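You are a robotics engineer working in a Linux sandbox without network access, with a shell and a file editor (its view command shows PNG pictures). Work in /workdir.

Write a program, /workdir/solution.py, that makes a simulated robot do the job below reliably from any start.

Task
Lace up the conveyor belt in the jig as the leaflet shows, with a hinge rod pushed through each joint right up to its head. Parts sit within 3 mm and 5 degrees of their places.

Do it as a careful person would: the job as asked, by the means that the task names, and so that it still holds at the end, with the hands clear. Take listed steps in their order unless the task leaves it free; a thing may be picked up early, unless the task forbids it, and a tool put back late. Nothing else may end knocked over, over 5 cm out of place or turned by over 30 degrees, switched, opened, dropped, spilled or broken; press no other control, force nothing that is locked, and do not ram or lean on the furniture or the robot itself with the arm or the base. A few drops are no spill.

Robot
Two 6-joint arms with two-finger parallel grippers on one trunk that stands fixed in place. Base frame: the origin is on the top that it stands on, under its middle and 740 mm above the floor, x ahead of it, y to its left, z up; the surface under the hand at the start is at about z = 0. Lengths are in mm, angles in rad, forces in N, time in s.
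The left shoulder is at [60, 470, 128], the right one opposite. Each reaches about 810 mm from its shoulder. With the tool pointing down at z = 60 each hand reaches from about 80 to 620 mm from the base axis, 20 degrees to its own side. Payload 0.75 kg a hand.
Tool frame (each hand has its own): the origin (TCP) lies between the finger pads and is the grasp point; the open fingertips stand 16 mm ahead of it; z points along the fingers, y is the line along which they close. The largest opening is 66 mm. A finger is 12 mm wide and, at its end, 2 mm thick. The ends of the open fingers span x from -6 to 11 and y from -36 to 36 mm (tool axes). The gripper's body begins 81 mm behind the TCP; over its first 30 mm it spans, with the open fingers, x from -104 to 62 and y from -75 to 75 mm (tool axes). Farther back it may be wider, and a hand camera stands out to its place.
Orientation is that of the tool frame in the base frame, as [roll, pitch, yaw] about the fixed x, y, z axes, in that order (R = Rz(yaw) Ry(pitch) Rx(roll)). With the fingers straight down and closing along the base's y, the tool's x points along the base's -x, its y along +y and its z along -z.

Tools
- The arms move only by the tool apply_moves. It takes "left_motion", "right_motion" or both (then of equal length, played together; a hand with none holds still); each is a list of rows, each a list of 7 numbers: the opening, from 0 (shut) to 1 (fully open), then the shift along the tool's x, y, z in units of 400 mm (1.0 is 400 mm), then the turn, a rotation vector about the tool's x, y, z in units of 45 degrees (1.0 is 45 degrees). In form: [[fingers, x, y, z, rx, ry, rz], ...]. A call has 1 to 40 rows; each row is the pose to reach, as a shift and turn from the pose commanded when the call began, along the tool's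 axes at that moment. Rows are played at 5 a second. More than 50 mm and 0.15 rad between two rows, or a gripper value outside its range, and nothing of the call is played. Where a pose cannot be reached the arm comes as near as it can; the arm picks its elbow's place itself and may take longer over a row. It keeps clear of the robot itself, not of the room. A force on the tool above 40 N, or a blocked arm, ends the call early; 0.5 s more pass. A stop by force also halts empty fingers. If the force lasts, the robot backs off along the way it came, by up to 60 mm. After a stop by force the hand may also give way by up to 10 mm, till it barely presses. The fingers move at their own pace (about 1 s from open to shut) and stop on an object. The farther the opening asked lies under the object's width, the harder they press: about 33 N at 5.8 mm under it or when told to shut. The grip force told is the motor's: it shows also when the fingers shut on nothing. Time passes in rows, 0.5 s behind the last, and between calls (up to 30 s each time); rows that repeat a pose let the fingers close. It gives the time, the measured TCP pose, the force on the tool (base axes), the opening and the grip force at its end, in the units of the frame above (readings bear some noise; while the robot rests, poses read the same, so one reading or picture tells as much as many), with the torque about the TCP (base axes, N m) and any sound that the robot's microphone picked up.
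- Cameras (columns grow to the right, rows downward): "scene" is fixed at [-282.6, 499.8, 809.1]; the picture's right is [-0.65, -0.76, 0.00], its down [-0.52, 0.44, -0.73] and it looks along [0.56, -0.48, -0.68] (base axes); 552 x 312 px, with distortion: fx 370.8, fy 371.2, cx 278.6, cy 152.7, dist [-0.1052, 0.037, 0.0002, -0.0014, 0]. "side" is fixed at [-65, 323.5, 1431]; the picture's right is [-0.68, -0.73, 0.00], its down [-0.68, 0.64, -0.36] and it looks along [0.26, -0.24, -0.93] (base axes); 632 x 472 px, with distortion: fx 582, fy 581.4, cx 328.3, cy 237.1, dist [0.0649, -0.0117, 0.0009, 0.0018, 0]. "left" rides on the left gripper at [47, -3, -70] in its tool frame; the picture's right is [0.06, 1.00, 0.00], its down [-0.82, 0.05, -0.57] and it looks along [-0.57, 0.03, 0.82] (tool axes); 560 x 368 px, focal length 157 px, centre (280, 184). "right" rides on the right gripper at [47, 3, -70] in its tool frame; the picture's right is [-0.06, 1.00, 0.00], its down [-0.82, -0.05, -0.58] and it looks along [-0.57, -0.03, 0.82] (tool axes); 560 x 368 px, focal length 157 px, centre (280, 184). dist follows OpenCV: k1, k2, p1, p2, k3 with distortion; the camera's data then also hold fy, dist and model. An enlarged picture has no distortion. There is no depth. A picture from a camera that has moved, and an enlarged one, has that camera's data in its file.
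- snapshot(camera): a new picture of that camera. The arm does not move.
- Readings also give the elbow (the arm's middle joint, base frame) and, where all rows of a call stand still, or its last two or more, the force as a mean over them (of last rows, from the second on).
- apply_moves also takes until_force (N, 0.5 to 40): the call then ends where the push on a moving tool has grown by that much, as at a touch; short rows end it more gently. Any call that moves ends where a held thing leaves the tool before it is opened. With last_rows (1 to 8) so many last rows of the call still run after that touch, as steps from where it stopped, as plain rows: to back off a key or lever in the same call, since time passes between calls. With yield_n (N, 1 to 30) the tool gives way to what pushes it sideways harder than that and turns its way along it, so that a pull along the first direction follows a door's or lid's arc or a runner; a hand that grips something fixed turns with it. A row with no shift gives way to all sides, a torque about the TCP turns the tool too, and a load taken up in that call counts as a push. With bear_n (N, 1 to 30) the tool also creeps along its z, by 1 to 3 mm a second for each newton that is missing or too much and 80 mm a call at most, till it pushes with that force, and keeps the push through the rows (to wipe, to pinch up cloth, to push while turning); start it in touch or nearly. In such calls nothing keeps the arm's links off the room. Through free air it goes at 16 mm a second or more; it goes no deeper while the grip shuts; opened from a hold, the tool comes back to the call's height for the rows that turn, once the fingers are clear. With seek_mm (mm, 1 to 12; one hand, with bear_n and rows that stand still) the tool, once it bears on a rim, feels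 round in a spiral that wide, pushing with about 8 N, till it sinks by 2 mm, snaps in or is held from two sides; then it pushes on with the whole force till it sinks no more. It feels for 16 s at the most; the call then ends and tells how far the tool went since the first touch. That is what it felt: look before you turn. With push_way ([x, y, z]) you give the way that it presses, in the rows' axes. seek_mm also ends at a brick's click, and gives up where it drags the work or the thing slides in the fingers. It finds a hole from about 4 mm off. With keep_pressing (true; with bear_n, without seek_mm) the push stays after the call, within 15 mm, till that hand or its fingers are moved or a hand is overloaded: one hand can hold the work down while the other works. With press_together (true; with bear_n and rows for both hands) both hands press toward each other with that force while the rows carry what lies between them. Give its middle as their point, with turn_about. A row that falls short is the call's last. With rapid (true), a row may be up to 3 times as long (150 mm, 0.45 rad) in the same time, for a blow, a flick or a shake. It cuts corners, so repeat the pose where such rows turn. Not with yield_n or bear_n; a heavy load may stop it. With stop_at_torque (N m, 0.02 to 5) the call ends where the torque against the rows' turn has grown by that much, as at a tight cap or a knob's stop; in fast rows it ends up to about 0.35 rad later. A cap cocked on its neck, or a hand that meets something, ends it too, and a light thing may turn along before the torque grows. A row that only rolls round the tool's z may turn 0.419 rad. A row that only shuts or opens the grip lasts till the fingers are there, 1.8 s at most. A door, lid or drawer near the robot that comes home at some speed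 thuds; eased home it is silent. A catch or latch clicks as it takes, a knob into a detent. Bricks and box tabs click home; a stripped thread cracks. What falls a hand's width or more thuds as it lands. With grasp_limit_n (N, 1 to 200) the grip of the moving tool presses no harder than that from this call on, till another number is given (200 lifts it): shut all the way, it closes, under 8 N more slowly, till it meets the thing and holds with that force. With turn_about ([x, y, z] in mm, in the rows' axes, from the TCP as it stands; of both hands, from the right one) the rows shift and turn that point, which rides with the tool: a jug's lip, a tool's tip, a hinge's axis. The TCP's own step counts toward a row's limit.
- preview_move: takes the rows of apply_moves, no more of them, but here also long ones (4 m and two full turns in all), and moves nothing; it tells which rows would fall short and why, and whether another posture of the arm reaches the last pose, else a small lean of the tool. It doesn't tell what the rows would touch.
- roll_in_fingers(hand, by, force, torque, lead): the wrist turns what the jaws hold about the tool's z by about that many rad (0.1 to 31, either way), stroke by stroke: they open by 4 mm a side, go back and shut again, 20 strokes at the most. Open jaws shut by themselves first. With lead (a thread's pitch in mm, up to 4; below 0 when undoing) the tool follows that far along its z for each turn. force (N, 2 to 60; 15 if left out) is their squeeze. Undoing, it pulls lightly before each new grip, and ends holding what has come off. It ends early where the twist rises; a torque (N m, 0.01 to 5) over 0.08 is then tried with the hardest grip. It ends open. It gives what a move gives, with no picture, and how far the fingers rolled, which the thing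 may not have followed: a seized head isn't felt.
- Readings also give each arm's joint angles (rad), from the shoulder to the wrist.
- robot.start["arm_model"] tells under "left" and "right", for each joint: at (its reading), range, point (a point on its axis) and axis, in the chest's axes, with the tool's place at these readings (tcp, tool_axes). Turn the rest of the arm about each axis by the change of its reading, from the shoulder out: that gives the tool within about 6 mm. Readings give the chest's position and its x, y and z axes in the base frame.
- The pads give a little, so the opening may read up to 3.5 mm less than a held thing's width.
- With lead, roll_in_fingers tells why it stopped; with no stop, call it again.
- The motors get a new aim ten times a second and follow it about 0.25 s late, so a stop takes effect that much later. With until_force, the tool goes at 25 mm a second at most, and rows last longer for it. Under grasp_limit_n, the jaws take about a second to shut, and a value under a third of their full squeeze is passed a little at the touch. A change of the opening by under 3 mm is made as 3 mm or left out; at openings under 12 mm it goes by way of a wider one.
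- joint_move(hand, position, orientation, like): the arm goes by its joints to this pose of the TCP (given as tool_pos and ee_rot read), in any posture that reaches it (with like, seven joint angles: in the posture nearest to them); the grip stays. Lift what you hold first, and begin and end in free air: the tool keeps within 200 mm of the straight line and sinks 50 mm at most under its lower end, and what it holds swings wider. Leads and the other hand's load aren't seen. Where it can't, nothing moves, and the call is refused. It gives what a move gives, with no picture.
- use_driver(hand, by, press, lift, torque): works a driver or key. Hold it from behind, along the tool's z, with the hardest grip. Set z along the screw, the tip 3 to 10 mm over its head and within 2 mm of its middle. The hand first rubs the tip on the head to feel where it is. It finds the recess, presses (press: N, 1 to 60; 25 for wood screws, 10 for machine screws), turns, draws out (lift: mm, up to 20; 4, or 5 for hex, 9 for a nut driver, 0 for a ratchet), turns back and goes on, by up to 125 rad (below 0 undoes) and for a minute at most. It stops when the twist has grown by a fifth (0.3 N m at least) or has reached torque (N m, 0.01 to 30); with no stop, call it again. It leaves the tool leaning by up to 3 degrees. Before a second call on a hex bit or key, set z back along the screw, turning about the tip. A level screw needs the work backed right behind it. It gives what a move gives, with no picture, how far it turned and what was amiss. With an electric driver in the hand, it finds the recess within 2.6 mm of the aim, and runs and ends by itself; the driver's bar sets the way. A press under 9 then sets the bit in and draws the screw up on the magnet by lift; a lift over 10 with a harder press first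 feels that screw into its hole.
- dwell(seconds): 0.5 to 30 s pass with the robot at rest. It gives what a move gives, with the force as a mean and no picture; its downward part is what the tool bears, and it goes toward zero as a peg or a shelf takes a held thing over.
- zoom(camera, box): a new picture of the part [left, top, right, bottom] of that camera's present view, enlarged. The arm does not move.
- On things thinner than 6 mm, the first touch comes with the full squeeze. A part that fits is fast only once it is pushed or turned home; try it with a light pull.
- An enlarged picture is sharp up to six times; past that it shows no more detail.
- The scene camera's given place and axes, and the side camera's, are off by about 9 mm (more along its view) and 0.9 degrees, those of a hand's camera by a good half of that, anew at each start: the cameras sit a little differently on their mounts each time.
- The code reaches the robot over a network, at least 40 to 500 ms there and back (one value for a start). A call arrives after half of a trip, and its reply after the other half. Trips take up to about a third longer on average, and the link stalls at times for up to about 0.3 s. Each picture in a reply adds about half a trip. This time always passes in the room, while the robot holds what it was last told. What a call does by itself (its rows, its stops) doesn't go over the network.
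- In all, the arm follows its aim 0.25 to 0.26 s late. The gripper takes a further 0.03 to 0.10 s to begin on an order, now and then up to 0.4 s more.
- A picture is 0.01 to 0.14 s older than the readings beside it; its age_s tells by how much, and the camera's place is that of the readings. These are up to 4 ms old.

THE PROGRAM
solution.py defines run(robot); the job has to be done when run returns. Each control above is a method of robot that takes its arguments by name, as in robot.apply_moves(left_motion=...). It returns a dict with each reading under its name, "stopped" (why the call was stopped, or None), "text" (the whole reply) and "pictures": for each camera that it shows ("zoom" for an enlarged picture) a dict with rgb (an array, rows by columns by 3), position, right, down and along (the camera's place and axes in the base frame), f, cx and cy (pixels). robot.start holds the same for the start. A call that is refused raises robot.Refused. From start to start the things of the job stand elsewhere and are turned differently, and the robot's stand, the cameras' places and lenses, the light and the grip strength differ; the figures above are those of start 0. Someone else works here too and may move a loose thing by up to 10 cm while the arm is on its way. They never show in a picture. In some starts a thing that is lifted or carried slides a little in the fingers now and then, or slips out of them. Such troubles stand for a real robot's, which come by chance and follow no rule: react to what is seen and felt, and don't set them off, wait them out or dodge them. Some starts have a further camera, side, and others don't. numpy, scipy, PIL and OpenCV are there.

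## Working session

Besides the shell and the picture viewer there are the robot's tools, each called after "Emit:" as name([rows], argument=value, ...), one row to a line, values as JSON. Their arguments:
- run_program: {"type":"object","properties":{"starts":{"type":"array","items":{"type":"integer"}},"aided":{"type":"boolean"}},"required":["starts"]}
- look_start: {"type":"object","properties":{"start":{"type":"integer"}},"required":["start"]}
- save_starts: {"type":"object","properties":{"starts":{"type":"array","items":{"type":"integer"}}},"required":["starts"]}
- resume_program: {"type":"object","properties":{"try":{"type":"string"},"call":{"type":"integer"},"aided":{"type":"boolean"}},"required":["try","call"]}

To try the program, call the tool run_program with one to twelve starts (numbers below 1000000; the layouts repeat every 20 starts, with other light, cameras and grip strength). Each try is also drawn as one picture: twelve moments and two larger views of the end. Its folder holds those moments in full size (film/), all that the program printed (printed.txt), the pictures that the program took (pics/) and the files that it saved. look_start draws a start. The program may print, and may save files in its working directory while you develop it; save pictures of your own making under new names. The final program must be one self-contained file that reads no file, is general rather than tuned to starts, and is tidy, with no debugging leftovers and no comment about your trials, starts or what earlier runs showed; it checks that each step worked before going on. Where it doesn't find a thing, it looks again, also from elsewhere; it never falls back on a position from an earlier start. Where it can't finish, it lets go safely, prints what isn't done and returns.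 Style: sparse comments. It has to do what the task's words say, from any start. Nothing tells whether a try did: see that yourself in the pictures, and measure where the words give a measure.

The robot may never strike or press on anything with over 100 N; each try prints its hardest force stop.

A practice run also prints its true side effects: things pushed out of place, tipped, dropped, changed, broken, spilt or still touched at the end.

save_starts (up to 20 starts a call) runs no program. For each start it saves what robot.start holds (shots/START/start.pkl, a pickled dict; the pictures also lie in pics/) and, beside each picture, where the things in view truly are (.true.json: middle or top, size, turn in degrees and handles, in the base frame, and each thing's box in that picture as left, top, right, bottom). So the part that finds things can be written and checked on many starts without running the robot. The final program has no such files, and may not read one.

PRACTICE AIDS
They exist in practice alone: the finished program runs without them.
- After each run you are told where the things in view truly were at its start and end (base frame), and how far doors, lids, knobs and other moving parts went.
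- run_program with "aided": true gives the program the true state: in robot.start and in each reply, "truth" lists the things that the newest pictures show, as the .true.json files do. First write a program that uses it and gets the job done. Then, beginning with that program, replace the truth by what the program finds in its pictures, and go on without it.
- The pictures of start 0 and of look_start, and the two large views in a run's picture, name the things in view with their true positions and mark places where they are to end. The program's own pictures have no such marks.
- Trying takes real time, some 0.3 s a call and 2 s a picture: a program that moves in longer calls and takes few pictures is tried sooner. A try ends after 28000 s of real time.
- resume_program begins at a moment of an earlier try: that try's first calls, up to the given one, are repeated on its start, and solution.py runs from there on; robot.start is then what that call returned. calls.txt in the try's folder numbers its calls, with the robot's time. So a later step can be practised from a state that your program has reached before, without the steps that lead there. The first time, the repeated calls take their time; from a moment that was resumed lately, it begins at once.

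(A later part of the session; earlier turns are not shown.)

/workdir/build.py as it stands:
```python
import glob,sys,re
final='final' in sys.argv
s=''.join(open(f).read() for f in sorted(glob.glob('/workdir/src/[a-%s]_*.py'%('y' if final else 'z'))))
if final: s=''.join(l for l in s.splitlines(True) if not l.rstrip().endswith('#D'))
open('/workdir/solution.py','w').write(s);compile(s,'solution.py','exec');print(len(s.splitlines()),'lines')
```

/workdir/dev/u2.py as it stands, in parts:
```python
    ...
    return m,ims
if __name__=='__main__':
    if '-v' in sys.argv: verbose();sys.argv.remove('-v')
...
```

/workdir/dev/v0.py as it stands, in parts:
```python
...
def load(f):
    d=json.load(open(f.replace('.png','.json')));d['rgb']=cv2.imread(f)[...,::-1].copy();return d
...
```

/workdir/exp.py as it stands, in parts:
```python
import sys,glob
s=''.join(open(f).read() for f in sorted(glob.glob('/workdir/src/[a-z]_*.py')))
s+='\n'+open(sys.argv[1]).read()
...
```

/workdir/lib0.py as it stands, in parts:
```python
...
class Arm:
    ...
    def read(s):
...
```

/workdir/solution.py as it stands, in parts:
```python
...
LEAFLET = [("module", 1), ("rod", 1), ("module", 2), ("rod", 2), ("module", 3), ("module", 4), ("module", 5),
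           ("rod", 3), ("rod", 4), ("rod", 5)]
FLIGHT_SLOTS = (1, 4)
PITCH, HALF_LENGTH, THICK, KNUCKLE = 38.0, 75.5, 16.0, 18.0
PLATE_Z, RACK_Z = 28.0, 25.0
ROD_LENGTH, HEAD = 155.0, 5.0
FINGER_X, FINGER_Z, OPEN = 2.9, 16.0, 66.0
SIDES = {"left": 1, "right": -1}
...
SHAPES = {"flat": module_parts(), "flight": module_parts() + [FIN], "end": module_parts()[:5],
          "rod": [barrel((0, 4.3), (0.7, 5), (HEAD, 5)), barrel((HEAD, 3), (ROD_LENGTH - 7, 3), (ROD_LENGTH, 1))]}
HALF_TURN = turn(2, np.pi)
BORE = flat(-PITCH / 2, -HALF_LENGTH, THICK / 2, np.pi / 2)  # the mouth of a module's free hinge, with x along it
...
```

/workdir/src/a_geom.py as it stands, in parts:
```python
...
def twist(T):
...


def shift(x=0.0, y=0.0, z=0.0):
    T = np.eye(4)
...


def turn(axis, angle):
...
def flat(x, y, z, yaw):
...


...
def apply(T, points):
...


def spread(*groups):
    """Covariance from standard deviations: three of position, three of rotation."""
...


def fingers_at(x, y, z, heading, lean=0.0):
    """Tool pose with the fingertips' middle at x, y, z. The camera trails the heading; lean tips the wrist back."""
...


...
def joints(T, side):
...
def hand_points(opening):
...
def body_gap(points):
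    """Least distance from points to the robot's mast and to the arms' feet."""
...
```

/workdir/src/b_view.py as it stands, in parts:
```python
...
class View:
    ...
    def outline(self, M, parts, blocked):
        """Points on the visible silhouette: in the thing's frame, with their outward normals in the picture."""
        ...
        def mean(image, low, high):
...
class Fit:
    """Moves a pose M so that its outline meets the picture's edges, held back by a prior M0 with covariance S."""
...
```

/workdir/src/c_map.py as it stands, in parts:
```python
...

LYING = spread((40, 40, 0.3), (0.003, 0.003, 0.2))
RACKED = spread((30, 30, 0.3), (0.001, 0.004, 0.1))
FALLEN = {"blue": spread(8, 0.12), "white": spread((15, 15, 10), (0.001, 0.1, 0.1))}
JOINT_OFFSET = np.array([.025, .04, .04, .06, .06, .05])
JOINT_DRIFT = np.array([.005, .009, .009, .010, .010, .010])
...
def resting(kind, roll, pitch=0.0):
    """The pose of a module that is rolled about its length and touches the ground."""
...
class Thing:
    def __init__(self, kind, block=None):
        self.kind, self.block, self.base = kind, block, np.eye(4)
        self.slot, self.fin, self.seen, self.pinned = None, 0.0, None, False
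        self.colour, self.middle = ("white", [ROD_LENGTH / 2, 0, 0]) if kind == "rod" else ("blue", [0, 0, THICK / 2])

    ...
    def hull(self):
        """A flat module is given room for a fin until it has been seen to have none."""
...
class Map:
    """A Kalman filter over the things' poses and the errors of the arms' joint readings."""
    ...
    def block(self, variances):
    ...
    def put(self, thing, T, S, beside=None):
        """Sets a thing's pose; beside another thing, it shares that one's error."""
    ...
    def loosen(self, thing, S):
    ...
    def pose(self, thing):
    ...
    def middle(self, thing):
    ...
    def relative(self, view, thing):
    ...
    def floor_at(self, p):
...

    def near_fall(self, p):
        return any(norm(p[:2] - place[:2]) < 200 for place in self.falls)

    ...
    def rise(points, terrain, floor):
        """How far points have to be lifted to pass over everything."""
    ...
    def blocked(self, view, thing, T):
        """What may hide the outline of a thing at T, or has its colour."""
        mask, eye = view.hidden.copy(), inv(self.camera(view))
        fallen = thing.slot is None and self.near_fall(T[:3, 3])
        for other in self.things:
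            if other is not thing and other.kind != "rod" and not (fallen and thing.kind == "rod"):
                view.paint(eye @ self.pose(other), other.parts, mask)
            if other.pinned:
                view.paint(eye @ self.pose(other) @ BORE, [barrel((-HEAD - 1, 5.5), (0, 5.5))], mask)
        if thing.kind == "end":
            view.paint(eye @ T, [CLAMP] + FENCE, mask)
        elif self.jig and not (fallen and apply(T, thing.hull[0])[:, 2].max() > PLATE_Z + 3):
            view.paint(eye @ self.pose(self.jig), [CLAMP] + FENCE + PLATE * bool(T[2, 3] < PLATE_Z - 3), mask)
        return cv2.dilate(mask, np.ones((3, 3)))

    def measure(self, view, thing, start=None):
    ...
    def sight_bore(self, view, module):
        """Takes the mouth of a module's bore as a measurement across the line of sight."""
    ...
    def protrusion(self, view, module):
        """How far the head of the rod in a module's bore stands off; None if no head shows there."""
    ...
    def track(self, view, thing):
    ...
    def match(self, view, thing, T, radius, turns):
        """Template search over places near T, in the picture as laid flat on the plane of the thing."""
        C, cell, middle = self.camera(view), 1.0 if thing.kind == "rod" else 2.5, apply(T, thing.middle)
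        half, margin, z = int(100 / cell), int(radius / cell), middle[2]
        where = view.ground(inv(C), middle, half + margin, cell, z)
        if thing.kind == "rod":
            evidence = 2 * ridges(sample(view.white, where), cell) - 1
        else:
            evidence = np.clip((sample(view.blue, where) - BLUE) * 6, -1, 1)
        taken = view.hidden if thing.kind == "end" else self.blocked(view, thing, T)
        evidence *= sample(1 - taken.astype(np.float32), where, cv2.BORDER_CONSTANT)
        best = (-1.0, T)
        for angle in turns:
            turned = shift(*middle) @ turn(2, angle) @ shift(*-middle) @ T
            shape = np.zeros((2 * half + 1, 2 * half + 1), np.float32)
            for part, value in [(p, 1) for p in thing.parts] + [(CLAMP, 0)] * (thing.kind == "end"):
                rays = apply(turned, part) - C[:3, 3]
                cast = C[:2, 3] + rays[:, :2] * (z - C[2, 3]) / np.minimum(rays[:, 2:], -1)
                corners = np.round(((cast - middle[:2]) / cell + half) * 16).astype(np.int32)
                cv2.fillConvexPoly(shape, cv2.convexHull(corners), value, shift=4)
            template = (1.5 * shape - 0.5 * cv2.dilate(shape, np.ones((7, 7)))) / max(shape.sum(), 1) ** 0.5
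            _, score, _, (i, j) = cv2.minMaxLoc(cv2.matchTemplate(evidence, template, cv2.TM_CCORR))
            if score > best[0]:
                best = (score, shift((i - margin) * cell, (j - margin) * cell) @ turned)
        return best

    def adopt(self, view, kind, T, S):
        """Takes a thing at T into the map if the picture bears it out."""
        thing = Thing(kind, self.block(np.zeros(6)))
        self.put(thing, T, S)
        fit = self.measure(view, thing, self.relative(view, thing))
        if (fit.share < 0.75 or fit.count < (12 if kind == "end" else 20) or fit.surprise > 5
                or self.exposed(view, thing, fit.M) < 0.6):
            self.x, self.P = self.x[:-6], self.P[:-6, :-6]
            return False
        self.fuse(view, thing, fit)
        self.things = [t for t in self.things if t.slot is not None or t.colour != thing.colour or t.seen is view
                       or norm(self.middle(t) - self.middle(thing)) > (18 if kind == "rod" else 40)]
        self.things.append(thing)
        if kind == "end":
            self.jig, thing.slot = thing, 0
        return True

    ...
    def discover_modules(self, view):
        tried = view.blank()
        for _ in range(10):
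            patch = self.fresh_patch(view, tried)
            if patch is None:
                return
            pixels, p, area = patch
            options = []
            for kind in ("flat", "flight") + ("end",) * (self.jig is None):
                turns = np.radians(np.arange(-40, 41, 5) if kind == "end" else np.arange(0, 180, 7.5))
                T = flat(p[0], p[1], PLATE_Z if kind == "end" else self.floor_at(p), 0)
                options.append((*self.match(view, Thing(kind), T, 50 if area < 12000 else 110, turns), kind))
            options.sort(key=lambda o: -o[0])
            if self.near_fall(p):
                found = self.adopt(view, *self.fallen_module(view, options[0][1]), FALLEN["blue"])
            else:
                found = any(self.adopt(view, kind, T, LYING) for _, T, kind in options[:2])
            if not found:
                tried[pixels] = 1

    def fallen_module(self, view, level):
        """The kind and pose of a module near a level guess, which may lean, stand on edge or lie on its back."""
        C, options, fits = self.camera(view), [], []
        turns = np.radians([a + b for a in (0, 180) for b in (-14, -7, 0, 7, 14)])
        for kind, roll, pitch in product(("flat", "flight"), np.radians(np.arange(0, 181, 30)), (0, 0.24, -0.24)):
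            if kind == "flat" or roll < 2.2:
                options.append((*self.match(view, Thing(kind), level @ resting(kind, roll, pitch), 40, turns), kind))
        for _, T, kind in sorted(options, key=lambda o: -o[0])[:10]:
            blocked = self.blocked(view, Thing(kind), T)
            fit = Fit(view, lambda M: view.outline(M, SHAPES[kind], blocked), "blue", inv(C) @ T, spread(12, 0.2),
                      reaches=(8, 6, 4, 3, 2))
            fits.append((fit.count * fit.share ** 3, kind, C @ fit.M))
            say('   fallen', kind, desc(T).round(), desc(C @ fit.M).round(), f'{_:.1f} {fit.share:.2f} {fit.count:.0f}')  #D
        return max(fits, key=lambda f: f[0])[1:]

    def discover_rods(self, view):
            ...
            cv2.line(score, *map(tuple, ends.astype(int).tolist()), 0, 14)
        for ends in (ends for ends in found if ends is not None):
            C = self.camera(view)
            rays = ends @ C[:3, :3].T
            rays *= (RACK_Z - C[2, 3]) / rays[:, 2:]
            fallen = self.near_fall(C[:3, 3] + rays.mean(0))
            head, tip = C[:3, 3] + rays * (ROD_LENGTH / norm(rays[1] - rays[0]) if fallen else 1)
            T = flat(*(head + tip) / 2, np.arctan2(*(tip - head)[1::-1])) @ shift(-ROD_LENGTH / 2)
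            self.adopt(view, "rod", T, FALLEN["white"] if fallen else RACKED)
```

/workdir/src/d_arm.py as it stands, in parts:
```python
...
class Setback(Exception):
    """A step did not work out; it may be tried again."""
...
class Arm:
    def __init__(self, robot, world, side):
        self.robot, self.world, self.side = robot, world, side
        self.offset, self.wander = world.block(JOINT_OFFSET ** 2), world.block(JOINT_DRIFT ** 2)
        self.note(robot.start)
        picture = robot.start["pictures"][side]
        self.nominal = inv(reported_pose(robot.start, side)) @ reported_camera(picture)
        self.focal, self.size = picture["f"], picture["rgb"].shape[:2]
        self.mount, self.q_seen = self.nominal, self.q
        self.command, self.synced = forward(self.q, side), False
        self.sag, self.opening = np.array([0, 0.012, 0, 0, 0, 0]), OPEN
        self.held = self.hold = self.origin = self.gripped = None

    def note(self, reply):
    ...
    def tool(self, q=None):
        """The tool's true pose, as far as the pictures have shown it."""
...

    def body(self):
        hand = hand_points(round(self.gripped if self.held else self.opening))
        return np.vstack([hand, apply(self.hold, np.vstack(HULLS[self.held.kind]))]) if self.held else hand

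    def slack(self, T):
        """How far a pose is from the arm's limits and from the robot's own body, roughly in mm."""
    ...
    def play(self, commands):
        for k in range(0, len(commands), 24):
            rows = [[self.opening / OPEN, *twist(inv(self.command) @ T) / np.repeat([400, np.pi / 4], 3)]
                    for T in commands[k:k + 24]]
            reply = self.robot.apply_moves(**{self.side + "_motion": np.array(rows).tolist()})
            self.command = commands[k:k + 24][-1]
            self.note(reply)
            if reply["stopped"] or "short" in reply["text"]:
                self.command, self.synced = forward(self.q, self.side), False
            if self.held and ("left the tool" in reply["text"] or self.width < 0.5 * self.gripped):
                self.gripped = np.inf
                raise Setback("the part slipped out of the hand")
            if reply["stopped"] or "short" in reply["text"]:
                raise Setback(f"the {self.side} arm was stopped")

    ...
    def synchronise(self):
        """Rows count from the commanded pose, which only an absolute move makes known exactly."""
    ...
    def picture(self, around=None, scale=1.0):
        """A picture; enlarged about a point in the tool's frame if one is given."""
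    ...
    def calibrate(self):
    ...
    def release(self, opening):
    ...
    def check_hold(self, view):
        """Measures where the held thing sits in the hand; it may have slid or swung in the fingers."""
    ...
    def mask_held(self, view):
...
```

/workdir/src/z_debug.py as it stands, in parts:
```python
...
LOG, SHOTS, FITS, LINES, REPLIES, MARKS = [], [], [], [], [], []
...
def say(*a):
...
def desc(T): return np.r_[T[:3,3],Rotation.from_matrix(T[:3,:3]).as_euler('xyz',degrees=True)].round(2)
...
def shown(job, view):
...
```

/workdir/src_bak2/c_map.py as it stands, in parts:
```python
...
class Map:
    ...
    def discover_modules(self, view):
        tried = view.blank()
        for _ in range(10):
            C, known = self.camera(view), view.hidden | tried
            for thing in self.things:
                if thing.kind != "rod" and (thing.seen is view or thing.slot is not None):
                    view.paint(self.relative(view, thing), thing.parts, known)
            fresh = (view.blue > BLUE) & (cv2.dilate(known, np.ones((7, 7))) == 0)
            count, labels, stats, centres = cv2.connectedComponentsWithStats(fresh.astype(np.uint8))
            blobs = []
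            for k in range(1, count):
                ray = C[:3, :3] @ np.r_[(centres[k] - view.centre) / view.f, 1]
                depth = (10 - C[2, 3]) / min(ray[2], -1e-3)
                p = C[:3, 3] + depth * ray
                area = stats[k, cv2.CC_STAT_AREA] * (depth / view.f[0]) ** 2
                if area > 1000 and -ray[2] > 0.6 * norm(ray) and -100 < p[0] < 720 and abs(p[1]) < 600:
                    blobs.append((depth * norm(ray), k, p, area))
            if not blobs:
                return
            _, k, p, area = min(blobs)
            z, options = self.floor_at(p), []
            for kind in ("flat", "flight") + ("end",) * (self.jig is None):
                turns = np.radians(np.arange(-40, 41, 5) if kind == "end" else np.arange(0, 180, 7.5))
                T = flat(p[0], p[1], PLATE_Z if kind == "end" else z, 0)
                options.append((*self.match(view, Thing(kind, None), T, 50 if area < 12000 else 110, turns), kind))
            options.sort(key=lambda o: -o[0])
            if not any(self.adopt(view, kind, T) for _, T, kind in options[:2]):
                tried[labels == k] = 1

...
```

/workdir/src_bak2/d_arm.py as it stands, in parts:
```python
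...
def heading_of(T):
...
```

```bash
cd /workdir && python - <<'E'
p='/workdir/src/c_map.py';s=open(p).read()
s=s.replace('''self.slot, self.fin, self.seen, self.pinned = None, 0.0, None, False''','''self.slot, self.fin, self.seen, self.pinned, self.fallen = None, 0.0, None, False, False''')
s=s.replace('''FALLEN = {"blue": spread(8, 0.12), "white": spread((15, 15, 10), (0.001, 0.1, 0.1))}
''','''FALLEN = {"blue": spread(8, 0.12), "white": spread((15, 15, 10), (0.001, 0.1, 0.1))}
''').replace('''LYING = spread((40, 40, 0.3), (0.003, 0.003, 0.2))
RACKED = spread((30, 30, 0.3), (0.001, 0.004, 0.1))
''','''LYING = {"blue": spread((40, 40, 0.3), (0.003, 0.003, 0.2)), "white": spread((30, 30, 0.3), (0.001, 0.004, 0.1))}
''')
s=s.replace('''    def adopt(self, view, kind, T, S):''','''    def adopt(self, view, kind, T, fallen=False):''')
s=s.replace('''        self.put(thing, T, S)
        fit = self.measure(view, thing, self.relative''','''        thing.fallen = fallen
        self.put(thing, T, (FALLEN if fallen else LYING)[thing.colour])
        fit = self.measure(view, thing, self.relative''')
s=s.replace('''options[0][1]), FALLEN["blue"])''','''options[0][1]), fallen=True)''').replace('''self.adopt(view, kind, T, LYING)''','''self.adopt(view, kind, T)''')
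s=s.replace('''self.adopt(view, "rod", T, FALLEN["white"] if fallen else RACKED)''','''self.adopt(view, "rod", T, fallen)''')
s=s.replace('''        fallen = thing.slot is None and self.near_fall(T[:3, 3])
''','').replace('''not (fallen and thing.kind == "rod")''','''not (thing.fallen and thing.kind == "rod")''').replace('''not (fallen and apply(T''','''not (thing.fallen and apply(T''')
s=s.replace('''    def __init__(self, kind, block=None):
        self.kind, self.block, self.base = kind, block, np.eye(4)
        self.slot, self.fin, self.seen, self.pinned, self.fallen = None, 0.0, None, False, False''','''    def __init__(self, kind, block=None, fallen=False):
        self.kind, self.block, self.fallen, self.base = kind, block, fallen, np.eye(4)
        self.slot, self.fin, self.seen, self.pinned = None, 0.0, None, False''')
s=s.replace('''        thing = Thing(kind, self.block(np.zeros(6)))
        thing.fallen = fallen
''','''        thing = Thing(kind, self.block(np.zeros(6)), fallen)
''')
s=s.replace('''                options.append((*self.match(view, Thing(kind), level @ resting(kind, roll, pitch), 40, turns), kind))
        for _, T, kind in sorted(options, key=lambda o: -o[0])[:10]:
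            blocked = self.blocked(view, Thing(kind), T)
            fit = Fit(view, lambda M: view.outline(M, SHAPES[kind], blocked), "blue", inv(C) @ T, spread(12, 0.2),
                      reaches=(8, 6, 4, 3, 2))
            fits.append((fit.count * fit.share ** 3, kind, C @ fit.M))
            say('   fallen', kind, ''','''                thing = Thing(kind, fallen=True)
                options.append((*self.match(view, thing, level @ resting(kind, roll, pitch), 40, turns), thing))
        for _, T, thing in sorted(options, key=lambda o: -o[0])[:10]:
            blocked = self.blocked(view, thing, T)
            fit = Fit(view, lambda M: view.outline(M, thing.parts, blocked), "blue", inv(C) @ T, spread(12, 0.2),
                      reaches=(8, 6, 4, 3, 2))
            fits.append((fit.count * fit.share ** 3, thing.kind, C @ fit.M))
            say('   fallen', thing.kind, ''')
s=s.replace('''    def near_fall(self, p):''','''    def on_jig(self, thing):
        return any(p[2] > PLATE_Z - 4 and self.floor_at(p) for p in apply(self.pose(thing), thing.hull[0][::3]))

    def near_fall(self, p):''')
open(p,'w').write(s)
p='/workdir/src/d_arm.py';s=open(p).read()
s=s.replace('''        self.held = self.hold = self.origin = self.gripped = None
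''','''        self.held = self.hold = self.origin = None
        self.gripped, self.failures = 0.0, 0
''')
s=s.replace('''        if thing.kind == "rod":
            self.hold[1, 3]''','''        self.failures = 0
        if thing.kind == "rod":
            self.hold[1, 3]''')
s=s.replace('''    def body(self):''','''    def dropped(self):
        return bool(self.held) and self.width < 0.5 * self.gripped

    def body(self):''')
s=s.replace('''            if self.held and ("left the tool" in reply["text"] or self.width < 0.5 * self.gripped):
                self.gripped = np.inf
                raise''','''            if self.dropped():
                raise''')
s=s.replace('''            self.note(reply)
            if reply["stopped"] or''','''            self.note(reply)
            if "left the tool" in reply["text"]:
                self.width = 0.0
            if reply["stopped"] or''')
open(p,'w').write(s)
E
cat > src/e_job.py <<'E'


# ---------------------------------------------------------------- the job

VIEWPOINTS = {"right": [(320, -400, 260, 90), (320, -210, 240, 90), (250, -330, 230, 130), (400, -300, 230, 50),
                        (330, -120, 200, 90), (200, -250, 240, 90), (400, -450, 220, 90)],
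              "left": [(300, 400, 260, -90), (300, 220, 260, -90), (330, 20, 170, -180), (420, 300, 230, 0),
                       (230, 250, 230, -170), (440, 250, 220, -90), (170, 170, 240, -90), (330, 480, 230, -40)]}
KNUCKLE_COSTS = {9.5: 0, -28.5: 4, 47.5: 5}
LEAN_COSTS = {15: 0, 8: 2, 24: 3, 0: 4, 33: 8}
ROD_GRIP = fingers_at(ROD_GRIP_AT, 0, -4, 0, 0.17)
HOPELESS = 150.0


def knuckle_grip(y, lean, heading=np.pi):
    """Tool pose in a module's frame, astride the near knuckle at y and leaning outward by so many degrees."""
    lean = np.radians(lean)
    return shift(-22, y, 8) @ turn(1, -lean) @ fingers_at(0, 0, -4 - 3 * np.sin(lean) ** 2, heading)


def strain(*margins):
    """A cost that grows steeply as margins run out."""
    return np.sum(20 * np.exp(np.minimum(-np.array(margins) / 4, 20)) + 0.15 * np.maximum(25 - np.array(margins), 0))


class Job:
    def __init__(self, robot):
        self.robot, self.world = robot, Map()
        self.arms = {side: Arm(robot, self.world, side) for side in SIDES}
        self.belt, self.done, self.tried = {}, set(), []

    # ------------------------------------------------------------ getting about

    def travel(self, arm, goal):
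        """Goes to a pose low over whatever lies between, turning where there is room."""
        world, here, body, terrain = self.world, arm.tool(), arm.body(), self.world.terrain()
        routes, options = [[goal]], []
        for x, y in ((270, 230), (330, 330), (220, 130)):
            hub = [shift(x - T[0, 3], y * SIDES[arm.side] - T[1, 3]) @ T for T in (here, goal)]
            routes += [[hub[0], goal], [hub[1], goal], [*hub, goal]]
        for route in routes:
            path = arm.path(route, 22)
            floor = 38 if arm.held else 65
            heights = np.array([T[2, 3] + world.rise(apply(T, body), terrain, floor) for T in path])
            apart = np.maximum(abs(np.subtract.outer(*[np.arange(len(path))] * 2)) - 1, 0)
            path = [shift(z=z - T[2, 3]) @ T for z, T in zip((heights - 10 * apart).max(1), path)]
            gaps = [min(world.gap(apply(T, body), []), arm.slack(T) + 8) for T in path]
            options.append((min(gaps) - min(12, gaps[0], gaps[-1]) + 0.01 * np.mean(np.minimum(gaps, 30)), path))
            if options[-1][0] > -1:
                break
        say('route', np.round([o[0] for o in options], 1))  #D
        arm.move(*max(options, key=lambda o: o[0])[1], goal, pace=25)

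    def park(self, arm):
        s = SIDES[arm.side]
        if arm.tool()[1, 3] * s < 370 or arm.tool()[2, 3] < 200:
            self.travel(arm, fingers_at(300, 400 * s, 260, -s * np.pi / 2, -0.17))

    def use(self, side):
        for arm in self.arms.values():
            if arm.side != side:
                self.park(arm)
        return self.arms[side]

    # ------------------------------------------------------------ looking

    def look(self, arm, find=(), around=None, scale=1.0, hold=True):
        view, world = arm.picture(around, scale), self.world
        if arm.held:
            if hold:
                arm.check_hold(view)
            arm.mask_held(view)
        for thing in sorted(world.things, key=lambda t: norm(world.relative(view, t)[:3, 3])):
            world.track(view, thing)
        if "blue" in find:
            world.discover_modules(view)
        if "white" in find:
            world.discover_rods(view)
        shown(self, view)  #D
        return view

    def loose(self, *kinds):
        return [t for t in self.world.things if t.kind in kinds and t.slot is None]

    def member(self, k):
        return self.belt[k] if k else self.world.jig

    def slot(self, k):
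        return self.world.pose(self.member(k - 1)) @ shift(-PITCH)

    def bore(self, k):
        return self.world.pose(self.member(k - 1)) @ BORE

    def search(self, side, enough, at_least=0):
        """Looks from one place after another until enough has been found."""
        for n, (x, y, z, heading) in enumerate(VIEWPOINTS[side]):
            if n >= at_least and enough() or self.arms[side].held:
                break
            arm = self.use(side)
            arm.opening = OPEN
            self.travel(arm, fingers_at(x, y, z, np.radians(heading), -0.2))
            self.look(arm, find=("blue", "white") if side == "right" else ("blue",))
        return enough()

    def survey(self):
        for arm in self.arms.values():
            arm.synchronise()
            arm.calibrate()
        self.search("right", lambda: len(self.loose("rod")) >= 5, 2)
        self.search("left", lambda: self.world.jig and len(self.loose("flat")) >= 3 and len(self.loose("flight")) >= 2, 3)
        say('map', *[f'{t.kind}{desc(self.world.pose(t))[[0, 1, 5]].round()}{t.fin:.0f}' for t in self.world.things])  #D
        if not self.world.jig:
            raise Setback("the jig was not found")

    def look_for(self, arm, colour, place):
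        """Looks round a place for a part that fell or vanished there."""
        known, heading = list(self.world.things), heading_of(arm.tool())
        self.world.falls.append(place)
        arm.move(shift(z=max(1, 120 - arm.tool()[2, 3])) @ arm.tool(), pace=15)
        arm.opening = OPEN
        for x, y, z, spin in ((0, 0, 130, 0), (0, 0, 170, 0.9), (0, 0, 170, -0.9), (-70, 70, 170, 0), (-70, -70, 170, 0),
                              (80, 0, 170, 0), (0, 0, 220, 1.6), (0, 0, 220, -1.6)):
            goal = flat(*place[:2], 0, heading + spin) @ fingers_at(20 + x, y, z, 0)
            if min(arm.slack(goal), self.world.gap(apply(goal, arm.body()), [])) > 0:
                self.travel(arm, goal)
                self.look(arm, find=(colour,))
                if any(thing not in known for thing in self.world.things):
                    say('found', *[f'{t.kind}{desc(self.world.pose(t)).round()}' for t in self.world.things if t not in known])  #D
                    return

    def confirm(self, arm, thing):
        world, kind, known = self.world, thing.kind, list(self.world.things)
        view = self.look(arm, find=("blue",) * (kind != "rod"))
        if thing.seen is not view:
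            world.things = [t for t in world.things if t is not thing and (t.seen is view or not t.kind == kind == "rod")]
            if all(t in known for t in world.things):
                self.look_for(arm, thing.colour, world.middle(thing))
            raise Setback("the part is no longer where it was")
        if thing.kind != kind:
            raise Setback("the module is of the other kind")

    def reach_for(self, arm, thing, grip):
        """Comes down on a thing in steps, with a look after each."""
        def above(z):
            return shift(z=z) @ self.world.pose(thing) @ grip

        for side in (45, -45, 0) if thing.fallen else (0,):
            if not side or arm.slack(above(62) @ shift(y=side)) > 0:
                self.travel(arm, above(62) @ shift(y=side))
                self.confirm(arm, thing)
        arm.move(above(22), pace=10)
        self.confirm(arm, thing)
        for _ in range(2):
            arm.move(above(8), pace=5)
            arm.move(above(0), pace=4, learn=0.3)
            self.confirm(arm, thing)
            say('pick err', (inv(above(0)) @ arm.tool())[:3, 3], desc(self.world.pose(thing)))  #D
            if norm(arm.tool()[:3, 3] - above(0)[:3, 3]) < 3:
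                return
        raise Setback("the hand did not come down on the part")

    # ------------------------------------------------------------ modules

    def strain_in_jig(self, arm, k, grip):
        poses, terrain = [self.slot(k) @ shift(x, 0, z) @ grip for x, z in ((3, 0), (-31, 3))], self.world.terrain()
        return strain(min(map(arm.slack, poses)), min(self.world.gap(apply(T, PALM), terrain) for T in poses))

    def grips(self, module, arms, costs):
        """Ways to take a module, each with its cost; costs gives that of the grip itself, for an arm."""
        terrain = self.world.terrain(module)
        for (arm, *style), cost in costs.items():
            for flip in (np.eye(4), HALF_TURN):
                T = self.world.pose(module) @ flip @ knuckle_grip(*style)
                if arm in arms and T[2, 2] < -0.4 and arm.slack(T) > -6 and (style[1] or module.kind == "flat"):
                    margins = (min(arm.slack(T), arm.slack(shift(z=60) @ T) + 8), apply(T, PALM)[:, 2].min() - 6,
                               self.world.gap(apply(T, hand_points(36)), terrain))
                    again = sum(a == b for old in self.tried for a, b in zip(old, (arm, *style)))
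                    yield cost + strain(*margins) + 3 * again, module, arm, flip, style

    def choose_grip(self, modules, k, kind):
        """A grip that serves in the jig as well; failing that, one with which the module can be laid out better."""
        arms, options = [arm for arm in self.arms.values() if not arm.held], []
        direct = {(arm, y, lean): a + b + 4 * (arm.side == "right") + self.strain_in_jig(arm, k, knuckle_grip(y, lean))
                  for arm, (y, a), (lean, b) in product(arms, KNUCKLE_COSTS.items(), LEAN_COSTS.items())}
        for module in modules:
            if module.kind == kind and self.world.pose(module)[2, 2] > 0.75:
                options += self.grips(module, arms, direct)
        if min((o[0] for o in options), default=np.inf) > 50:
            aside = {(arm, y, lean, heading): 50 + a + 0.4 * abs(lean - 15) + 10 * (arm.side == "right")
                     for arm, (y, a), lean, heading in product(arms, KNUCKLE_COSTS.items(), range(0, 181, 10), (np.pi, 0))}
            for module in modules:
                options += self.grips(module, arms, aside)
        best = min(options, key=lambda o: o[0], default=[np.inf])
        if best[0] > HOPELESS + 50:
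            raise Setback("no module can be taken safely")
        say('grip', best[2].side, desc(self.world.pose(best[1]) @ best[3]).round(), best[4], f'cost {best[0]:.0f}')  #D
        return best[1:]

    def pick_module(self, k, kind):
        world = self.world
        if not any(self.search(side, lambda: self.loose(kind)) for side in ("left", "right")):
            raise Setback(f"no {kind} module was found")
        in_the_way = [module for module in self.loose("flat", "flight") if world.on_jig(module)]
        module, arm, flip, style = self.choose_grip(in_the_way or self.loose(kind), k, kind)
        self.tried.append((arm, *style))
        self.use(arm.side).opening = 36
        self.reach_for(arm, module, flip @ knuckle_grip(*style))
        arm.grasp(module, world.pose(module) @ flip, 14, 20)
        arm.move(shift(z=15) @ arm.tool(), pace=8)
        self.look(arm)
        return arm

    def place_module(self, arm, k):
        """Sets the held module on the plate and slides it along the fence into mesh."""
        world, module, last = self.world, arm.held, self.member(k - 1)

        def at(x, y, z):
            return self.slot(k) @ shift(x, y, z) @ inv(arm.hold)

        def offset():
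            return twist(inv(self.slot(k)) @ arm.tool() @ arm.hold) * [1, 1, 1, 57.3, 57.3, 57.3]

        self.travel(arm, at(-28, -4, 29))
        self.look(arm)
        say('hover', offset())  #D
        arm.move(at(-31, -3, 6), pace=8)
        self.look(arm)
        arm.move(at(-25, -0.5, 3), pace=3)
        if self.look(arm) is not last.seen:
            raise Setback("the end of the belt cannot be made out")
        say('seen', offset())  #D
        for y in (2.2, 1, 3.5, 0, 2.2, -1.2):
            arm.move(at(-20, y, 1), at(-8, y, 0), pace=2.5, learn=0)
            say('slide', y, offset())  #D
            if offset()[0] > -13:
                arm.move(at(2.5, min(y, 1.5), 0), pace=2.5, learn=0)
                say('slide home', offset())  #D
                if offset()[0] > -4:
                    break
            arm.move(at(-26, 0, 2), pace=4, learn=0)
        else:
            raise Setback("the knuckles did not mesh")
        arm.release(32)
        module.slot, module.fallen, self.belt[k] = k, False, module
        world.things.append(module)
        self.expect_in_place(k)
        arm.move(shift(-1, 0, 20) @ arm.tool(), pace=8, learn=0.3)

    def expect_in_place(self, k):
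        self.world.put(self.belt[k], self.slot(k), spread((3, 1.5, 0.2), (0.003, 0.003, 0.03)), beside=self.member(k - 1))

    def gape(self, k):
        """How far joint k stands open at its wider end; infinite if it is out of mesh."""
        x, y, _, _, _, yaw = twist(inv(self.slot(k)) @ self.world.pose(self.belt[k]))
        say('joint', k, np.round([x, y, np.degrees(yaw)], 1))  #D
        return HALF_LENGTH * abs(yaw) - x if x > -13 and abs(y) < 4.5 and abs(yaw) < 0.13 else np.inf

    def close_up(self, arm):
        """Checks the joints that have no rod yet, and pushes them shut from behind if they gape."""
        last, misses = len(self.belt), 0
        joints_left = [k for k in sorted(self.belt) if not self.member(k - 1).pinned]
        grip = min((knuckle_grip(y, lean) for y, lean in product(KNUCKLE_COSTS, (15, 8, 0))),
                   key=lambda grip: self.strain_in_jig(arm, last, grip) + 0.1 * abs(grip[1, 3]))

        def behind(gap, z=0.0):
            return self.slot(last) @ shift(-11 - gap, 0, 2 + z) @ grip

        for _ in range(5):
            arm.opening = 32
            self.travel(arm, behind(15 * misses - 8, 70 + 25 * misses))
            if self.look(arm) is not self.belt[last].seen:
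                self.world.loosen(self.belt[last], spread((5, 3, 0), (0, 0, 0.05)))
                misses += 1
                if misses < 3:
                    continue
            gapes = {k: np.inf if k == last and misses == 3 else self.gape(k) for k in joints_left}
            gap = max(gapes.values())
            if gap < 1.8:
                return
            if gap == np.inf:
                for k in range(max(gapes, key=gapes.get), last + 1):
                    self.belt.pop(k).slot = None
                    self.done.discard(("module", k))
                raise Setback("a module does not lie in its place")
            arm.opening = 0
            arm.move(behind(gap + 7, 25), behind(gap + 7), pace=8)
            arm.move(behind(-4), behind(4), pace=3, learn=0)
            for k in joints_left:
                self.expect_in_place(k)
        raise Setback("the joints do not close")

    def set_aside(self, arm):
        """Lays the held module on a free spot of the table, as nearly upright as the hand allows."""
        world, module, terrain, options = self.world, arm.held, self.world.terrain(), []
        roll = next((r for r in np.arange(0, 2.1, 0.1) if apply(resting(module.kind, r) @ inv(arm.hold), PALM)[:, 2].min() > 12), 0)
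        rest, origin = resting(module.kind, roll), arm.origin[:2, 3]
        for spot in [origin] + [np.array(p) for p in product(range(130, 480, 40), range(0, 450, 40))]:
            if world.gap(np.r_[spot, 8][None], terrain) > 30:
                for yaw in heading_of(arm.origin) + np.radians(np.arange(0, 360, 30)):
                    T = flat(*spot, 0, yaw) @ rest @ inv(arm.hold)
                    if arm.slack(T) > 0:
                        margins = (arm.slack(T), world.gap(apply(T, hand_points(36)), terrain),
                                   world.gap(apply(flat(*spot, 0, yaw), SLAB), terrain) - 8 - 20 * roll)
                        awkward = 0.03 * (norm(spot - origin) + 1.5 * norm(spot - [300, 230])) + 4 * abs(np.sin(yaw))
                        options.append((strain(*margins) + awkward, T))
        if not options:
            raise Setback("there is no free spot for the module")
        goal = min(options, key=lambda o: o[0])[1]
        say('aside', np.degrees(roll), desc(goal @ arm.hold).round())  #D
        self.lay_down(arm, goal)
        if roll > 0.15:
            world.things.remove(module)
            self.look_for(arm, "blue", world.middle(module))

    def lay_down(self, arm, goal):
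        thing = arm.held
        self.travel(arm, shift(z=40) @ goal)
        self.look(arm, hold=False)
        arm.move(shift(z=10) @ goal, pace=8)
        arm.move(shift(z=0.5) @ goal, pace=4, learn=0)
        self.world.put(thing, goal @ arm.hold, spread((5, 5, 0.3), (0.003, 0.003, 0.05)))
        self.world.things.append(thing)
        arm.release(34)
        back = arm.tool() @ shift(z=-15)
        arm.move(back, shift(z=35) @ back, pace=8)

    def add_module(self, k):
        kind = "flight" if k in FLIGHT_SLOTS else "flat"
        arm = next((arm for arm in self.arms.values() if arm.held and arm.held.kind != "rod"), None)
        if k not in self.belt:
            arm = self.use((arm or self.pick_module(k, kind)).side)
            grip = inv(arm.hold)
            if (arm.held.kind != kind or grip[0, 0] < 0.75 or self.strain_in_jig(arm, k, grip) > HOPELESS / 2
                    or any(map(self.world.on_jig, self.loose("flat", "flight")))):
                self.set_aside(arm)
                raise Setback("the module had to be laid aside first")
            self.place_module(arm, k)
        self.close_up(arm or self.use("left"))

    # ------------------------------------------------------------ rods

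    def pick_rod(self, arm, k):
        world, options = self.world, []
        if not self.search("right", lambda: self.loose("rod")):
            raise Setback("no rod was found")
        for rod, roll in product(self.loose("rod"), (0, 0.2, -0.2, 0.4, -0.4)):
            T = world.pose(rod) @ turn(0, roll) @ ROD_GRIP
            margins = arm.slack(T) - 3, world.gap(apply(T, hand_points(30)), world.terrain(rod))
            detour = abs(apply(inv(self.bore(k)), world.middle(rod))[1])
            options.append((strain(*margins) + (20 + 200 * (T[2, 3] < 27)) * abs(roll) + 0.02 * detour - 60 * rod.fallen, rod, roll))
        cost, rod, roll = min(options, key=lambda o: o[0])
        say('rod', desc(world.pose(rod)).round(), roll, f'cost {cost:.0f}')  #D
        arm.opening = 30
        self.reach_for(arm, rod, turn(0, roll) @ ROD_GRIP)
        arm.grasp(rod, world.pose(rod) @ turn(0, roll), 2, 7)
        arm.move(shift(z=20) @ arm.tool(), pace=8)

    def thread_rod(self, arm, k):
        world, module = self.world, self.member(k - 1)

        def at(x, y, z):
            return self.bore(k) @ shift(x - ROD_LENGTH, y, z) @ inv(arm.hold)

        def offset():
            return twist(inv(self.bore(k)) @ arm.tool() @ arm.hold @ shift(ROD_LENGTH)) * [1, 1, 1, 57.3, 57.3, 57.3]

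        def aim(hold=True):
            return self.look(arm, around=apply(arm.hold, [55, 0, 0]), scale=2.5, hold=hold)

        self.travel(arm, at(160, 0, 66))
        self.look(arm, hold=False)
        if self.gape(k) > 3:
            self.done.discard(("module", len(self.belt)))
            raise Setback("the joint is not closed")
        arm.move(at(-10, 0, 66), at(-10, 0, 22), pace=20)
        aim()
        say('tip', offset())  #D
        arm.move(at(-42, 0, 12), at(-30, 0, 5), pace=6)
        view = aim(hold=False)
        if not world.sight_bore(view, module):
            raise Setback("the bore cannot be made out")
        shown(self, view); say('bore', offset())  #D
        for x, z in ((-22, 2), (-15, 0.5), (-9, 0)):
            arm.move(at(x, 0, z), pace=3)
        view = aim()
        world.sight_bore(view, module)
        shown(self, view); say('aimed', offset())  #D
        try:
            arm.move(at(-3, 0, 0), pace=3)
            for x in (8, 24, 43, 62, 81, 100, 117):
                for y, z in ((0, 0), (0, 1.5), (1.5, 0), (-1.5, 0), (0, -1.5)):
                    arm.move(at(x, y, z), pace=3 if x < 10 else 5, learn=0)
                    say('in', x, y, z, offset(), REPLIES[-1][2]['right_ft_force'])  #D
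                    if offset()[0] > x - 5:
                        break
                    arm.move(at(offset()[0] - 6, 0, 0), pace=4, learn=0)
                else:
                    raise Setback("the rod did not go in")
        except Setback:
            if not arm.dropped():
                arm.move(at(-25, 0, 0), pace=6, learn=0)
            raise
        arm.release(26)
        module.pinned = True
        arm.move(shift(z=25) @ arm.tool(), pace=8, learn=0.3)

    def seat_rod(self, arm, k):
        """Pushes the rod home with shut fingers, harder each time, until its head is seen to touch the belt."""
        module = self.member(k - 1)

        def behind(gap, z=0.0):
            return self.bore(k) @ fingers_at(-HEAD - 5 - gap, 0, z - 2, 0, 0.17)

        for press, allowed in ((5, -9), (10, 1.0), (15, 1.5), (None, 2.0)):
            for member in self.belt.values():
                self.world.loosen(member, spread((0.7, 0.7, 0.05), (0, 0, 0.005)))
            arm.opening = 0
            arm.move(shift(z=35) @ arm.tool(), self.bore(k) @ fingers_at(25, 0, 62, 0, 0.05), pace=20)
            view = self.look(arm, around=apply(inv(arm.tool()) @ self.bore(k), [0, 0, 0]), scale=2.2)
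            gap = self.world.protrusion(view, module)
            shown(self, view); say('gap', gap, module.seen is view)  #D
            if gap is not None and gap < allowed:
                return
            if press is None:
                raise Setback("the rod is not in up to its head")
            gap = 36 if gap is None else gap
            arm.move(behind(gap + 22, 62), behind(gap + 22, 3), pace=12)
            for back in (gap + 13, gap + 5, 3, -press):
                e = arm.move(behind(back), pace=4, learn=0.7 * (back > gap + 3))
                say('push', round(back), e, REPLIES[-1][2]['right_ft_force'])  #D
            arm.move(behind(10), pace=5, learn=0)

    def add_rod(self, k):
        arm = self.use("right")
        if not self.member(k - 1).pinned:
            if not arm.held:
                self.pick_rod(arm, k)
            self.thread_rod(arm, k)
        self.seat_rod(arm, k)

    # ------------------------------------------------------------ the whole

    def advance(self, count):
        """Does the leaflet's first steps, as far as they are not done or have come undone."""
        for what, k in LEAFLET[:count]:
            if (what, k) not in self.done:
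                (self.add_module if what == "module" else self.add_rod)(k)
                self.done.add((what, k))
                self.tried.clear()

    def recover(self, patience=2):
        """Gets the hands clear after a setback. A part is laid down once its grip has failed too often."""
        for arm in self.arms.values():
            thing, dropped = arm.held, arm.dropped()
            if dropped:
                place, arm.held, self.tried = apply(arm.tool() @ arm.hold, thing.middle), None, self.tried[:-1]
            if arm.tool()[2, 3] < 110:
                arm.move(shift(z=40) @ arm.tool(), pace=10)
            arm.synchronise()
            arm.failures += 1
            if dropped:
                self.look_for(arm, thing.colour, place)
            elif thing and arm.failures > patience and thing.kind == "rod":
                self.lay_down(self.use(arm.side), arm.origin @ inv(arm.hold))
                if self.belt and not self.member(len(self.belt) - 1).pinned:
                    self.done.discard(("module", len(self.belt)))
            elif thing and arm.failures > patience:
                self.set_aside(self.use(arm.side))

    def attempt(self, action, *args):
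        for tries in range(14):
            try:
                if tries:
                    self.recover()
                action(*args)
                return True
            except (Setback, self.robot.Refused) as trouble:
                print(f"Setback: {trouble}")
                say('SETBACK', action.__name__, args, trouble)  #D
        return False

    def leave(self):
        self.recover(patience=0)
        for arm in self.arms.values():
            arm.opening = OPEN
            self.park(arm)


def run(robot):
    job = Job(robot)
    if job.attempt(job.survey):
        all(job.attempt(job.advance, count) for count in range(1, len(LEAFLET) + 1))
    job.attempt(job.leave)
    missing = [f"{what} {k}" for what, k in LEAFLET if (what, k) not in job.done]
    print("Not done: " + ", ".join(missing) if missing else "The belt is laced.")
E
python build.py
cat > dev/plan.py <<'E'
import glob,sys,pickle,time
exec(''.join(open(f).read() for f in sorted(glob.glob('/workdir/src/[a-z]_*.py'))))
L=pickle.load(open('/workdir/dev/layouts.pkl','rb'))
class FR:
    Refused=KeyError
    def __init__(s,st): s.start=st
st=pickle.load(open('/workdir/shots/0/start.pkl','rb'))
def fake(s):
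    job=Job(FR(st));w=job.world
    def add(kind,T):
        t=Thing(kind,w.block(np.zeros(6)));w.put(t,T,np.zeros((6,6)));w.things.append(t);t.fin=100 if kind=='flight' else -100;return t
    w.jig=add('end',flat(*L[s]['jig'],28,0));w.jig.slot=0
    for t in L[s]['things']:
        T=flat(*t['centre'][:2],0,np.radians(t['yaw']+90))
        if 'module' in t['name']: add(t['name'].split()[0],T)
        elif 'rack' not in t['name']:
            y=np.radians(t['yaw']+90);y=y if np.sin(y)>0 else y+np.pi
            add('rod',flat(*t['centre'],y)@shift(-77.5))
    for a in job.arms.values():
        def move(*p,a=a,**k): a.q=joints(p[-1],a.side)
        a.move=move;a.q=joints(fingers_at(300,400*SIDES[a.side],260,-SIDES[a.side]*np.pi/2,-.17),a.side)
    return job
if __name__=='__main__':
  for s in [int(a) for a in sys.argv[1:]] or range(20):
    job=fake(s);w=job.world;out=[];t0=time.time()
    for what,k in LEAFLET:
        LINES.clear()
        if what=='module':
            kind='flight' if k in FLIGHT_SLOTS else 'flat'
            try: m,arm,flip,style=job.choose_grip(job.loose(kind),k,kind)
            except Setback as e: out.append(f'm{k} NONE');m=job.loose(kind)[0]
            else:
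                c=LINES[-1].split()[-1];arm.opening=36;g=knuckle_grip(*style);job.travel(arm,shift(z=62)@w.pose(m)@flip@g)
                arm.move(shift(z=15)@w.pose(m)@flip@g);arm.held,arm.hold,arm.gripped=m,inv(g),18;w.things.remove(m)
                job.travel(arm,job.slot(k)@shift(-28,-4,29)@g);arm.held=None;w.things.append(m);job.park(arm)
                r=[max(map(float,l[7:-1].split())) for l in LINES if l.startswith('route')]
                out.append(f'm{k} {arm.side[0]}{style[0]:.0f}/{style[1]}{"*"*(len(style)>2)} c{c}'+(f' r{min(r):.0f}' if min(r)<-1 else ''))
            m.slot=k;job.belt[k]=m;w.put(m,job.slot(k),0)
        else:
            arm=job.arms['right'];job.reach_for=lambda arm,t,g:(job.travel(arm,shift(z=62)@w.pose(t)@g),arm.move(w.pose(t)@g))
            def grasp(t,T,*a): arm.held,arm.hold,arm.gripped=t,inv(arm.tool())@T,5;w.things.remove(t)
            arm.grasp=grasp
            if not job.loose('rod'): continue
            job.pick_rod(arm,k);l=[l for l in LINES if l.startswith('rod')][0].split()
            job.travel(arm,job.bore(k)@shift(5,0,66)@inv(arm.hold));arm.held=None
            sl=min(arm.slack(job.bore(k)@shift(x-155,0,z)@ROD_GRIP) for x,z in ((-42,12),(117,0),(140,0),(160,66)))
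            r=[max(map(float,l[7:-1].split())) for l in LINES if l.startswith('route')];job.park(arm)
            if float(l[-1])>12 or float(l[-3]) or sl<10 or min(r)<-1: out.append(f'r{k} {l[-3]} c{l[-1]} s{sl:.0f} r{min(r):.0f}')
    print(s,' | '.join(out),f'{time.time()-t0:.0f}s',flush=True)
E
cd dev && OPENBLAS_NUM_THREADS=1 python plan.py
```

```text
1493 lines
0 m1 l10/15 c0 | m2 l10/15 c0 | m3 l10/15 c0 | m4 l10/15 c5 | m5 l10/8 c2 4s
1 m1 l10/15 c0 | m2 l10/15 c0 | m3 l10/15 c0 | m4 l10/15 c0 | m5 l10/8 c2 2s
2 m1 l10/15 c0 | m2 l10/15 c0 | m3 l10/15 c0 | m4 l10/15 c1 | m5 l10/15 c0 2s
3 m1 l10/15 c0 | m2 l10/15 c0 | m3 l10/15 c0 | m4 l10/8 c5 | m5 l10/0 c6 3s
4 m1 l10/15 c0 | m2 l10/15 c0 | m3 l10/15 c0 | m4 l10/15 c0 | m5 r10/15 c4 2s
5 m1 l10/15 c0 | m2 l10/15 c0 | m3 l10/15 c0 | m4 l10/15 c1 | m5 l10/8 c3 2s
6 m1 l10/15 c0 | r1 0 c4 s-2 r0 | m2 l10/15 c0 | m3 l10/15 c0 | m4 l10/15 c0 | m5 r10/15 c4 3s
7 m1 l10/15 c0 | m2 l10/15 c0 | m3 l10/15 c0 | m4 l48/24 c8 | m5 l10/15 c0 | r4 0.2 c10 s101 r24 | r5 0.4 c26 s111 r7 2s
8 m1 l10/15 c0 | m2 l10/15 c0 | m3 l10/15 c0 | m4 l10/15 c1 | m5 l10/8 c2 3s
9 m1 l10/15 c0 | m2 l10/15 c0 | m3 l10/15 c0 | m4 l48/24 c16 | m5 l10/8 c2 | r5 0.4 c16 s73 r8 2s
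10 m1 l10/15 c0 | m2 l10/15 c0 | m3 l-28/15 c4 | m4 l-28/8 c10 | m5 l-28/0 c15 r-8 3s
11 m1 l10/15 c0 | m2 l10/15 c0 | m3 l10/15 c0 | m4 l-28/15 c5 | m5 l-28/8 c6 | r5 0.4 c15 s39 r37 2s
12 m1 l10/15 c0 | m2 l10/15 c0 | m3 l10/15 c0 | m4 l-28/15 c8 | m5 l10/8 c2 3s
13 m1 l10/15 c0 | m2 l10/15 c0 | m3 l10/15 c0 | m4 l10/15 c0 | m5 l10/15 c0 2s
14 m1 l10/15 c0 | m2 l10/15 c0 | m3 l10/15 c0 | m4 l10/15 c2 | m5 l10/8 c2 | r4 0.2 c10 s94 r19 | r5 0.4 c89 s73 r0 2s
15 m1 l10/15 c0 | m2 l10/15 c0 | m3 l10/15 c0 | m4 l10/15 c0 | m5 l10/8 c2 3s
16 m1 l10/15 c0 | m2 l10/15 c0 | m3 l10/15 c0 | m4 l10/15 c2 | m5 l10/8 c2 3s
17 m1 l10/15 c0 | m2 l10/15 c0 | m3 l10/15 c0 | m4 l-28/15 c5 | m5 l10/15 c0 3s
18 m1 l10/15 c0 | m2 l10/15 c0 | m3 l10/15 c0 | m4 l10/15 c0 | m5 l10/8 c2 | r5 0.4 c10 s73 r18 3s
19 m1 l10/15 c0 | m2 l10/15 c0 | m3 l10/15 c0 | m4 l10/15 c2 | m5 l10/8 c2 5s
```

```bash
cd /workdir/dev && cat > p3.py <<'E'
from plan import *
for s in (14,7,9,11):
    job=fake(s);w=job.world;arm=job.arms['right']
    rods=sorted(job.loose('rod'),key=lambda r:norm(w.pose(r)[:2,3]-[60,-470]))
    r=rods[0];print(s,desc(w.pose(r)),norm(apply(w.pose(r),[15,0,0])[:2]-[60,-470]))
    for lean in (.17,-.1,-.3):
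      for at in (15.5,30):
        print(lean,at,[round(arm.slack(w.pose(r)@turn(0,roll)@fingers_at(at,0,-4,0,lean))) for roll in (0,.2,.4,.6,.8)])
job=fake(10);w=job.world;arm=job.arms['left']
for k in range(1,5): job.belt[k]=m=job.loose('flat','flight')[0];m.slot=k;w.put(m,job.slot(k),0)
for y in KNUCKLE_COSTS:
  for lean in (0,8,15): print(y,lean,[round(arm.slack(job.slot(5)@shift(x,-3,z)@knuckle_grip(y,lean))) for x,z in ((3,0),(-31,3),(-28,29),(-20,70))],body_gap(apply(job.slot(5)@shift(-31,-3,3),SLAB)))
E
OPENBLAS_NUM_THREADS=1 python p3.py
```

```text
14 [ 188.1 -461.4   25.     0.     0.    59. ] 137.4900250302056
0.17 15.5 [-17, -10, -2, 7, 13]
0.17 30 [-8, 0, 8, 16, 24]
-0.1 15.5 [-6, 0, 8, 13, 14]
-0.1 30 [2, 11, 18, 23, 25]
-0.3 15.5 [0, 8, 12, 13, 15]
-0.3 30 [13, 20, 23, 24, 25]
7 [ 178.2 -406.2   25.     0.     0.    76. ] 144.89461444032437
0.17 15.5 [-8, -1, 5, 14, 21]
0.17 30 [0, 5, 9, 18, 29]
-0.1 15.5 [2, 10, 17, 21, 23]
-0.1 30 [13, 21, 28, 33, 34]
-0.3 15.5 [13, 19, 21, 22, 23]
-0.3 30 [26, 31, 33, 33, 35]
9 [ 187.  -407.7   25.     0.     0.   116. ] 142.28567326855776
0.17 15.5 [-10, -1, 10, 15, 17]
0.17 30 [-10, 0, 10, 17, 19]
-0.1 15.5 [-10, 0, 12, 16, 18]
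-0.1 30 [-8, 2, 14, 18, 20]
-0.3 15.5 [-9, 2, 13, 16, 17]
-0.3 30 [-5, 5, 16, 18, 20]
11 [ 156.9 -342.6   25.     0.     0.    81. ] 173.45252298150882
0.17 15.5 [2, 6, 11, 18, 27]
0.17 30 [5, 13, 20, 28, 36]
-0.1 15.5 [22, 29, 36, 43, 51]
-0.1 30 [30, 38, 45, 53, 60]
-0.3 15.5 [38, 46, 53, 54, 55]
-0.3 30 [48, 56, 63, 68, 69]
9.5 0 [7, 6, 7, 5] 1.4622569366484797
9.5 8 [7, -21, -18, -11] 1.4622569366484797
9.5 15 [-13, -43, -41, -33] 1.4622569366484797
-28.5 0 [35, 6, 9, 16] 1.4622569366484797
-28.5 8 [10, -19, -16, -10] 1.4622569366484797
-28.5 15 [-11, -40, -37, -31] 1.4622569366484797
47.5 0 [-7, -8, -6, -11] 1.4622569366484797
47.5 8 [-9, -23, -20, -12] 1.4622569366484797
47.5 15 [-14, -47, -44, -37] 1.4622569366484797
```

```bash
cd /workdir && sed -i 's/product(self.loose("rod"), (0, 0.2, -0.2, 0.4, -0.4))/product(self.loose("rod"), np.arange(-4, 5) * 0.18)/' src/e_job.py && python build.py && cat > sm.sh <<'E'
#!/bin/bash
# summary of runs: sm.sh 019
for d in /workdir/runs/$1_start*; do echo "== $(basename $d): $(tail -1 $d/printed.txt | cut -c1-100)"; grep -E "^(SETBACK|STOP|found|aside|Trace|[A-Za-z]*Error)" $d/log.txt | cut -c1-150 | uniq -c | head -${2:-16}
echo "slides: $(grep -E '^(seen|slide [-0-9])' $d/log.txt | awk '/^seen/{printf " "; next} {printf "|"}')  pushes: $(grep -c '^joint' $d/log.txt) gaps: $(grep '^gap' $d/log.txt | awk '{printf "%s ", substr($2,1,4)}')"; done
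E
chmod +x sm.sh
```

```text
1493 lines
```

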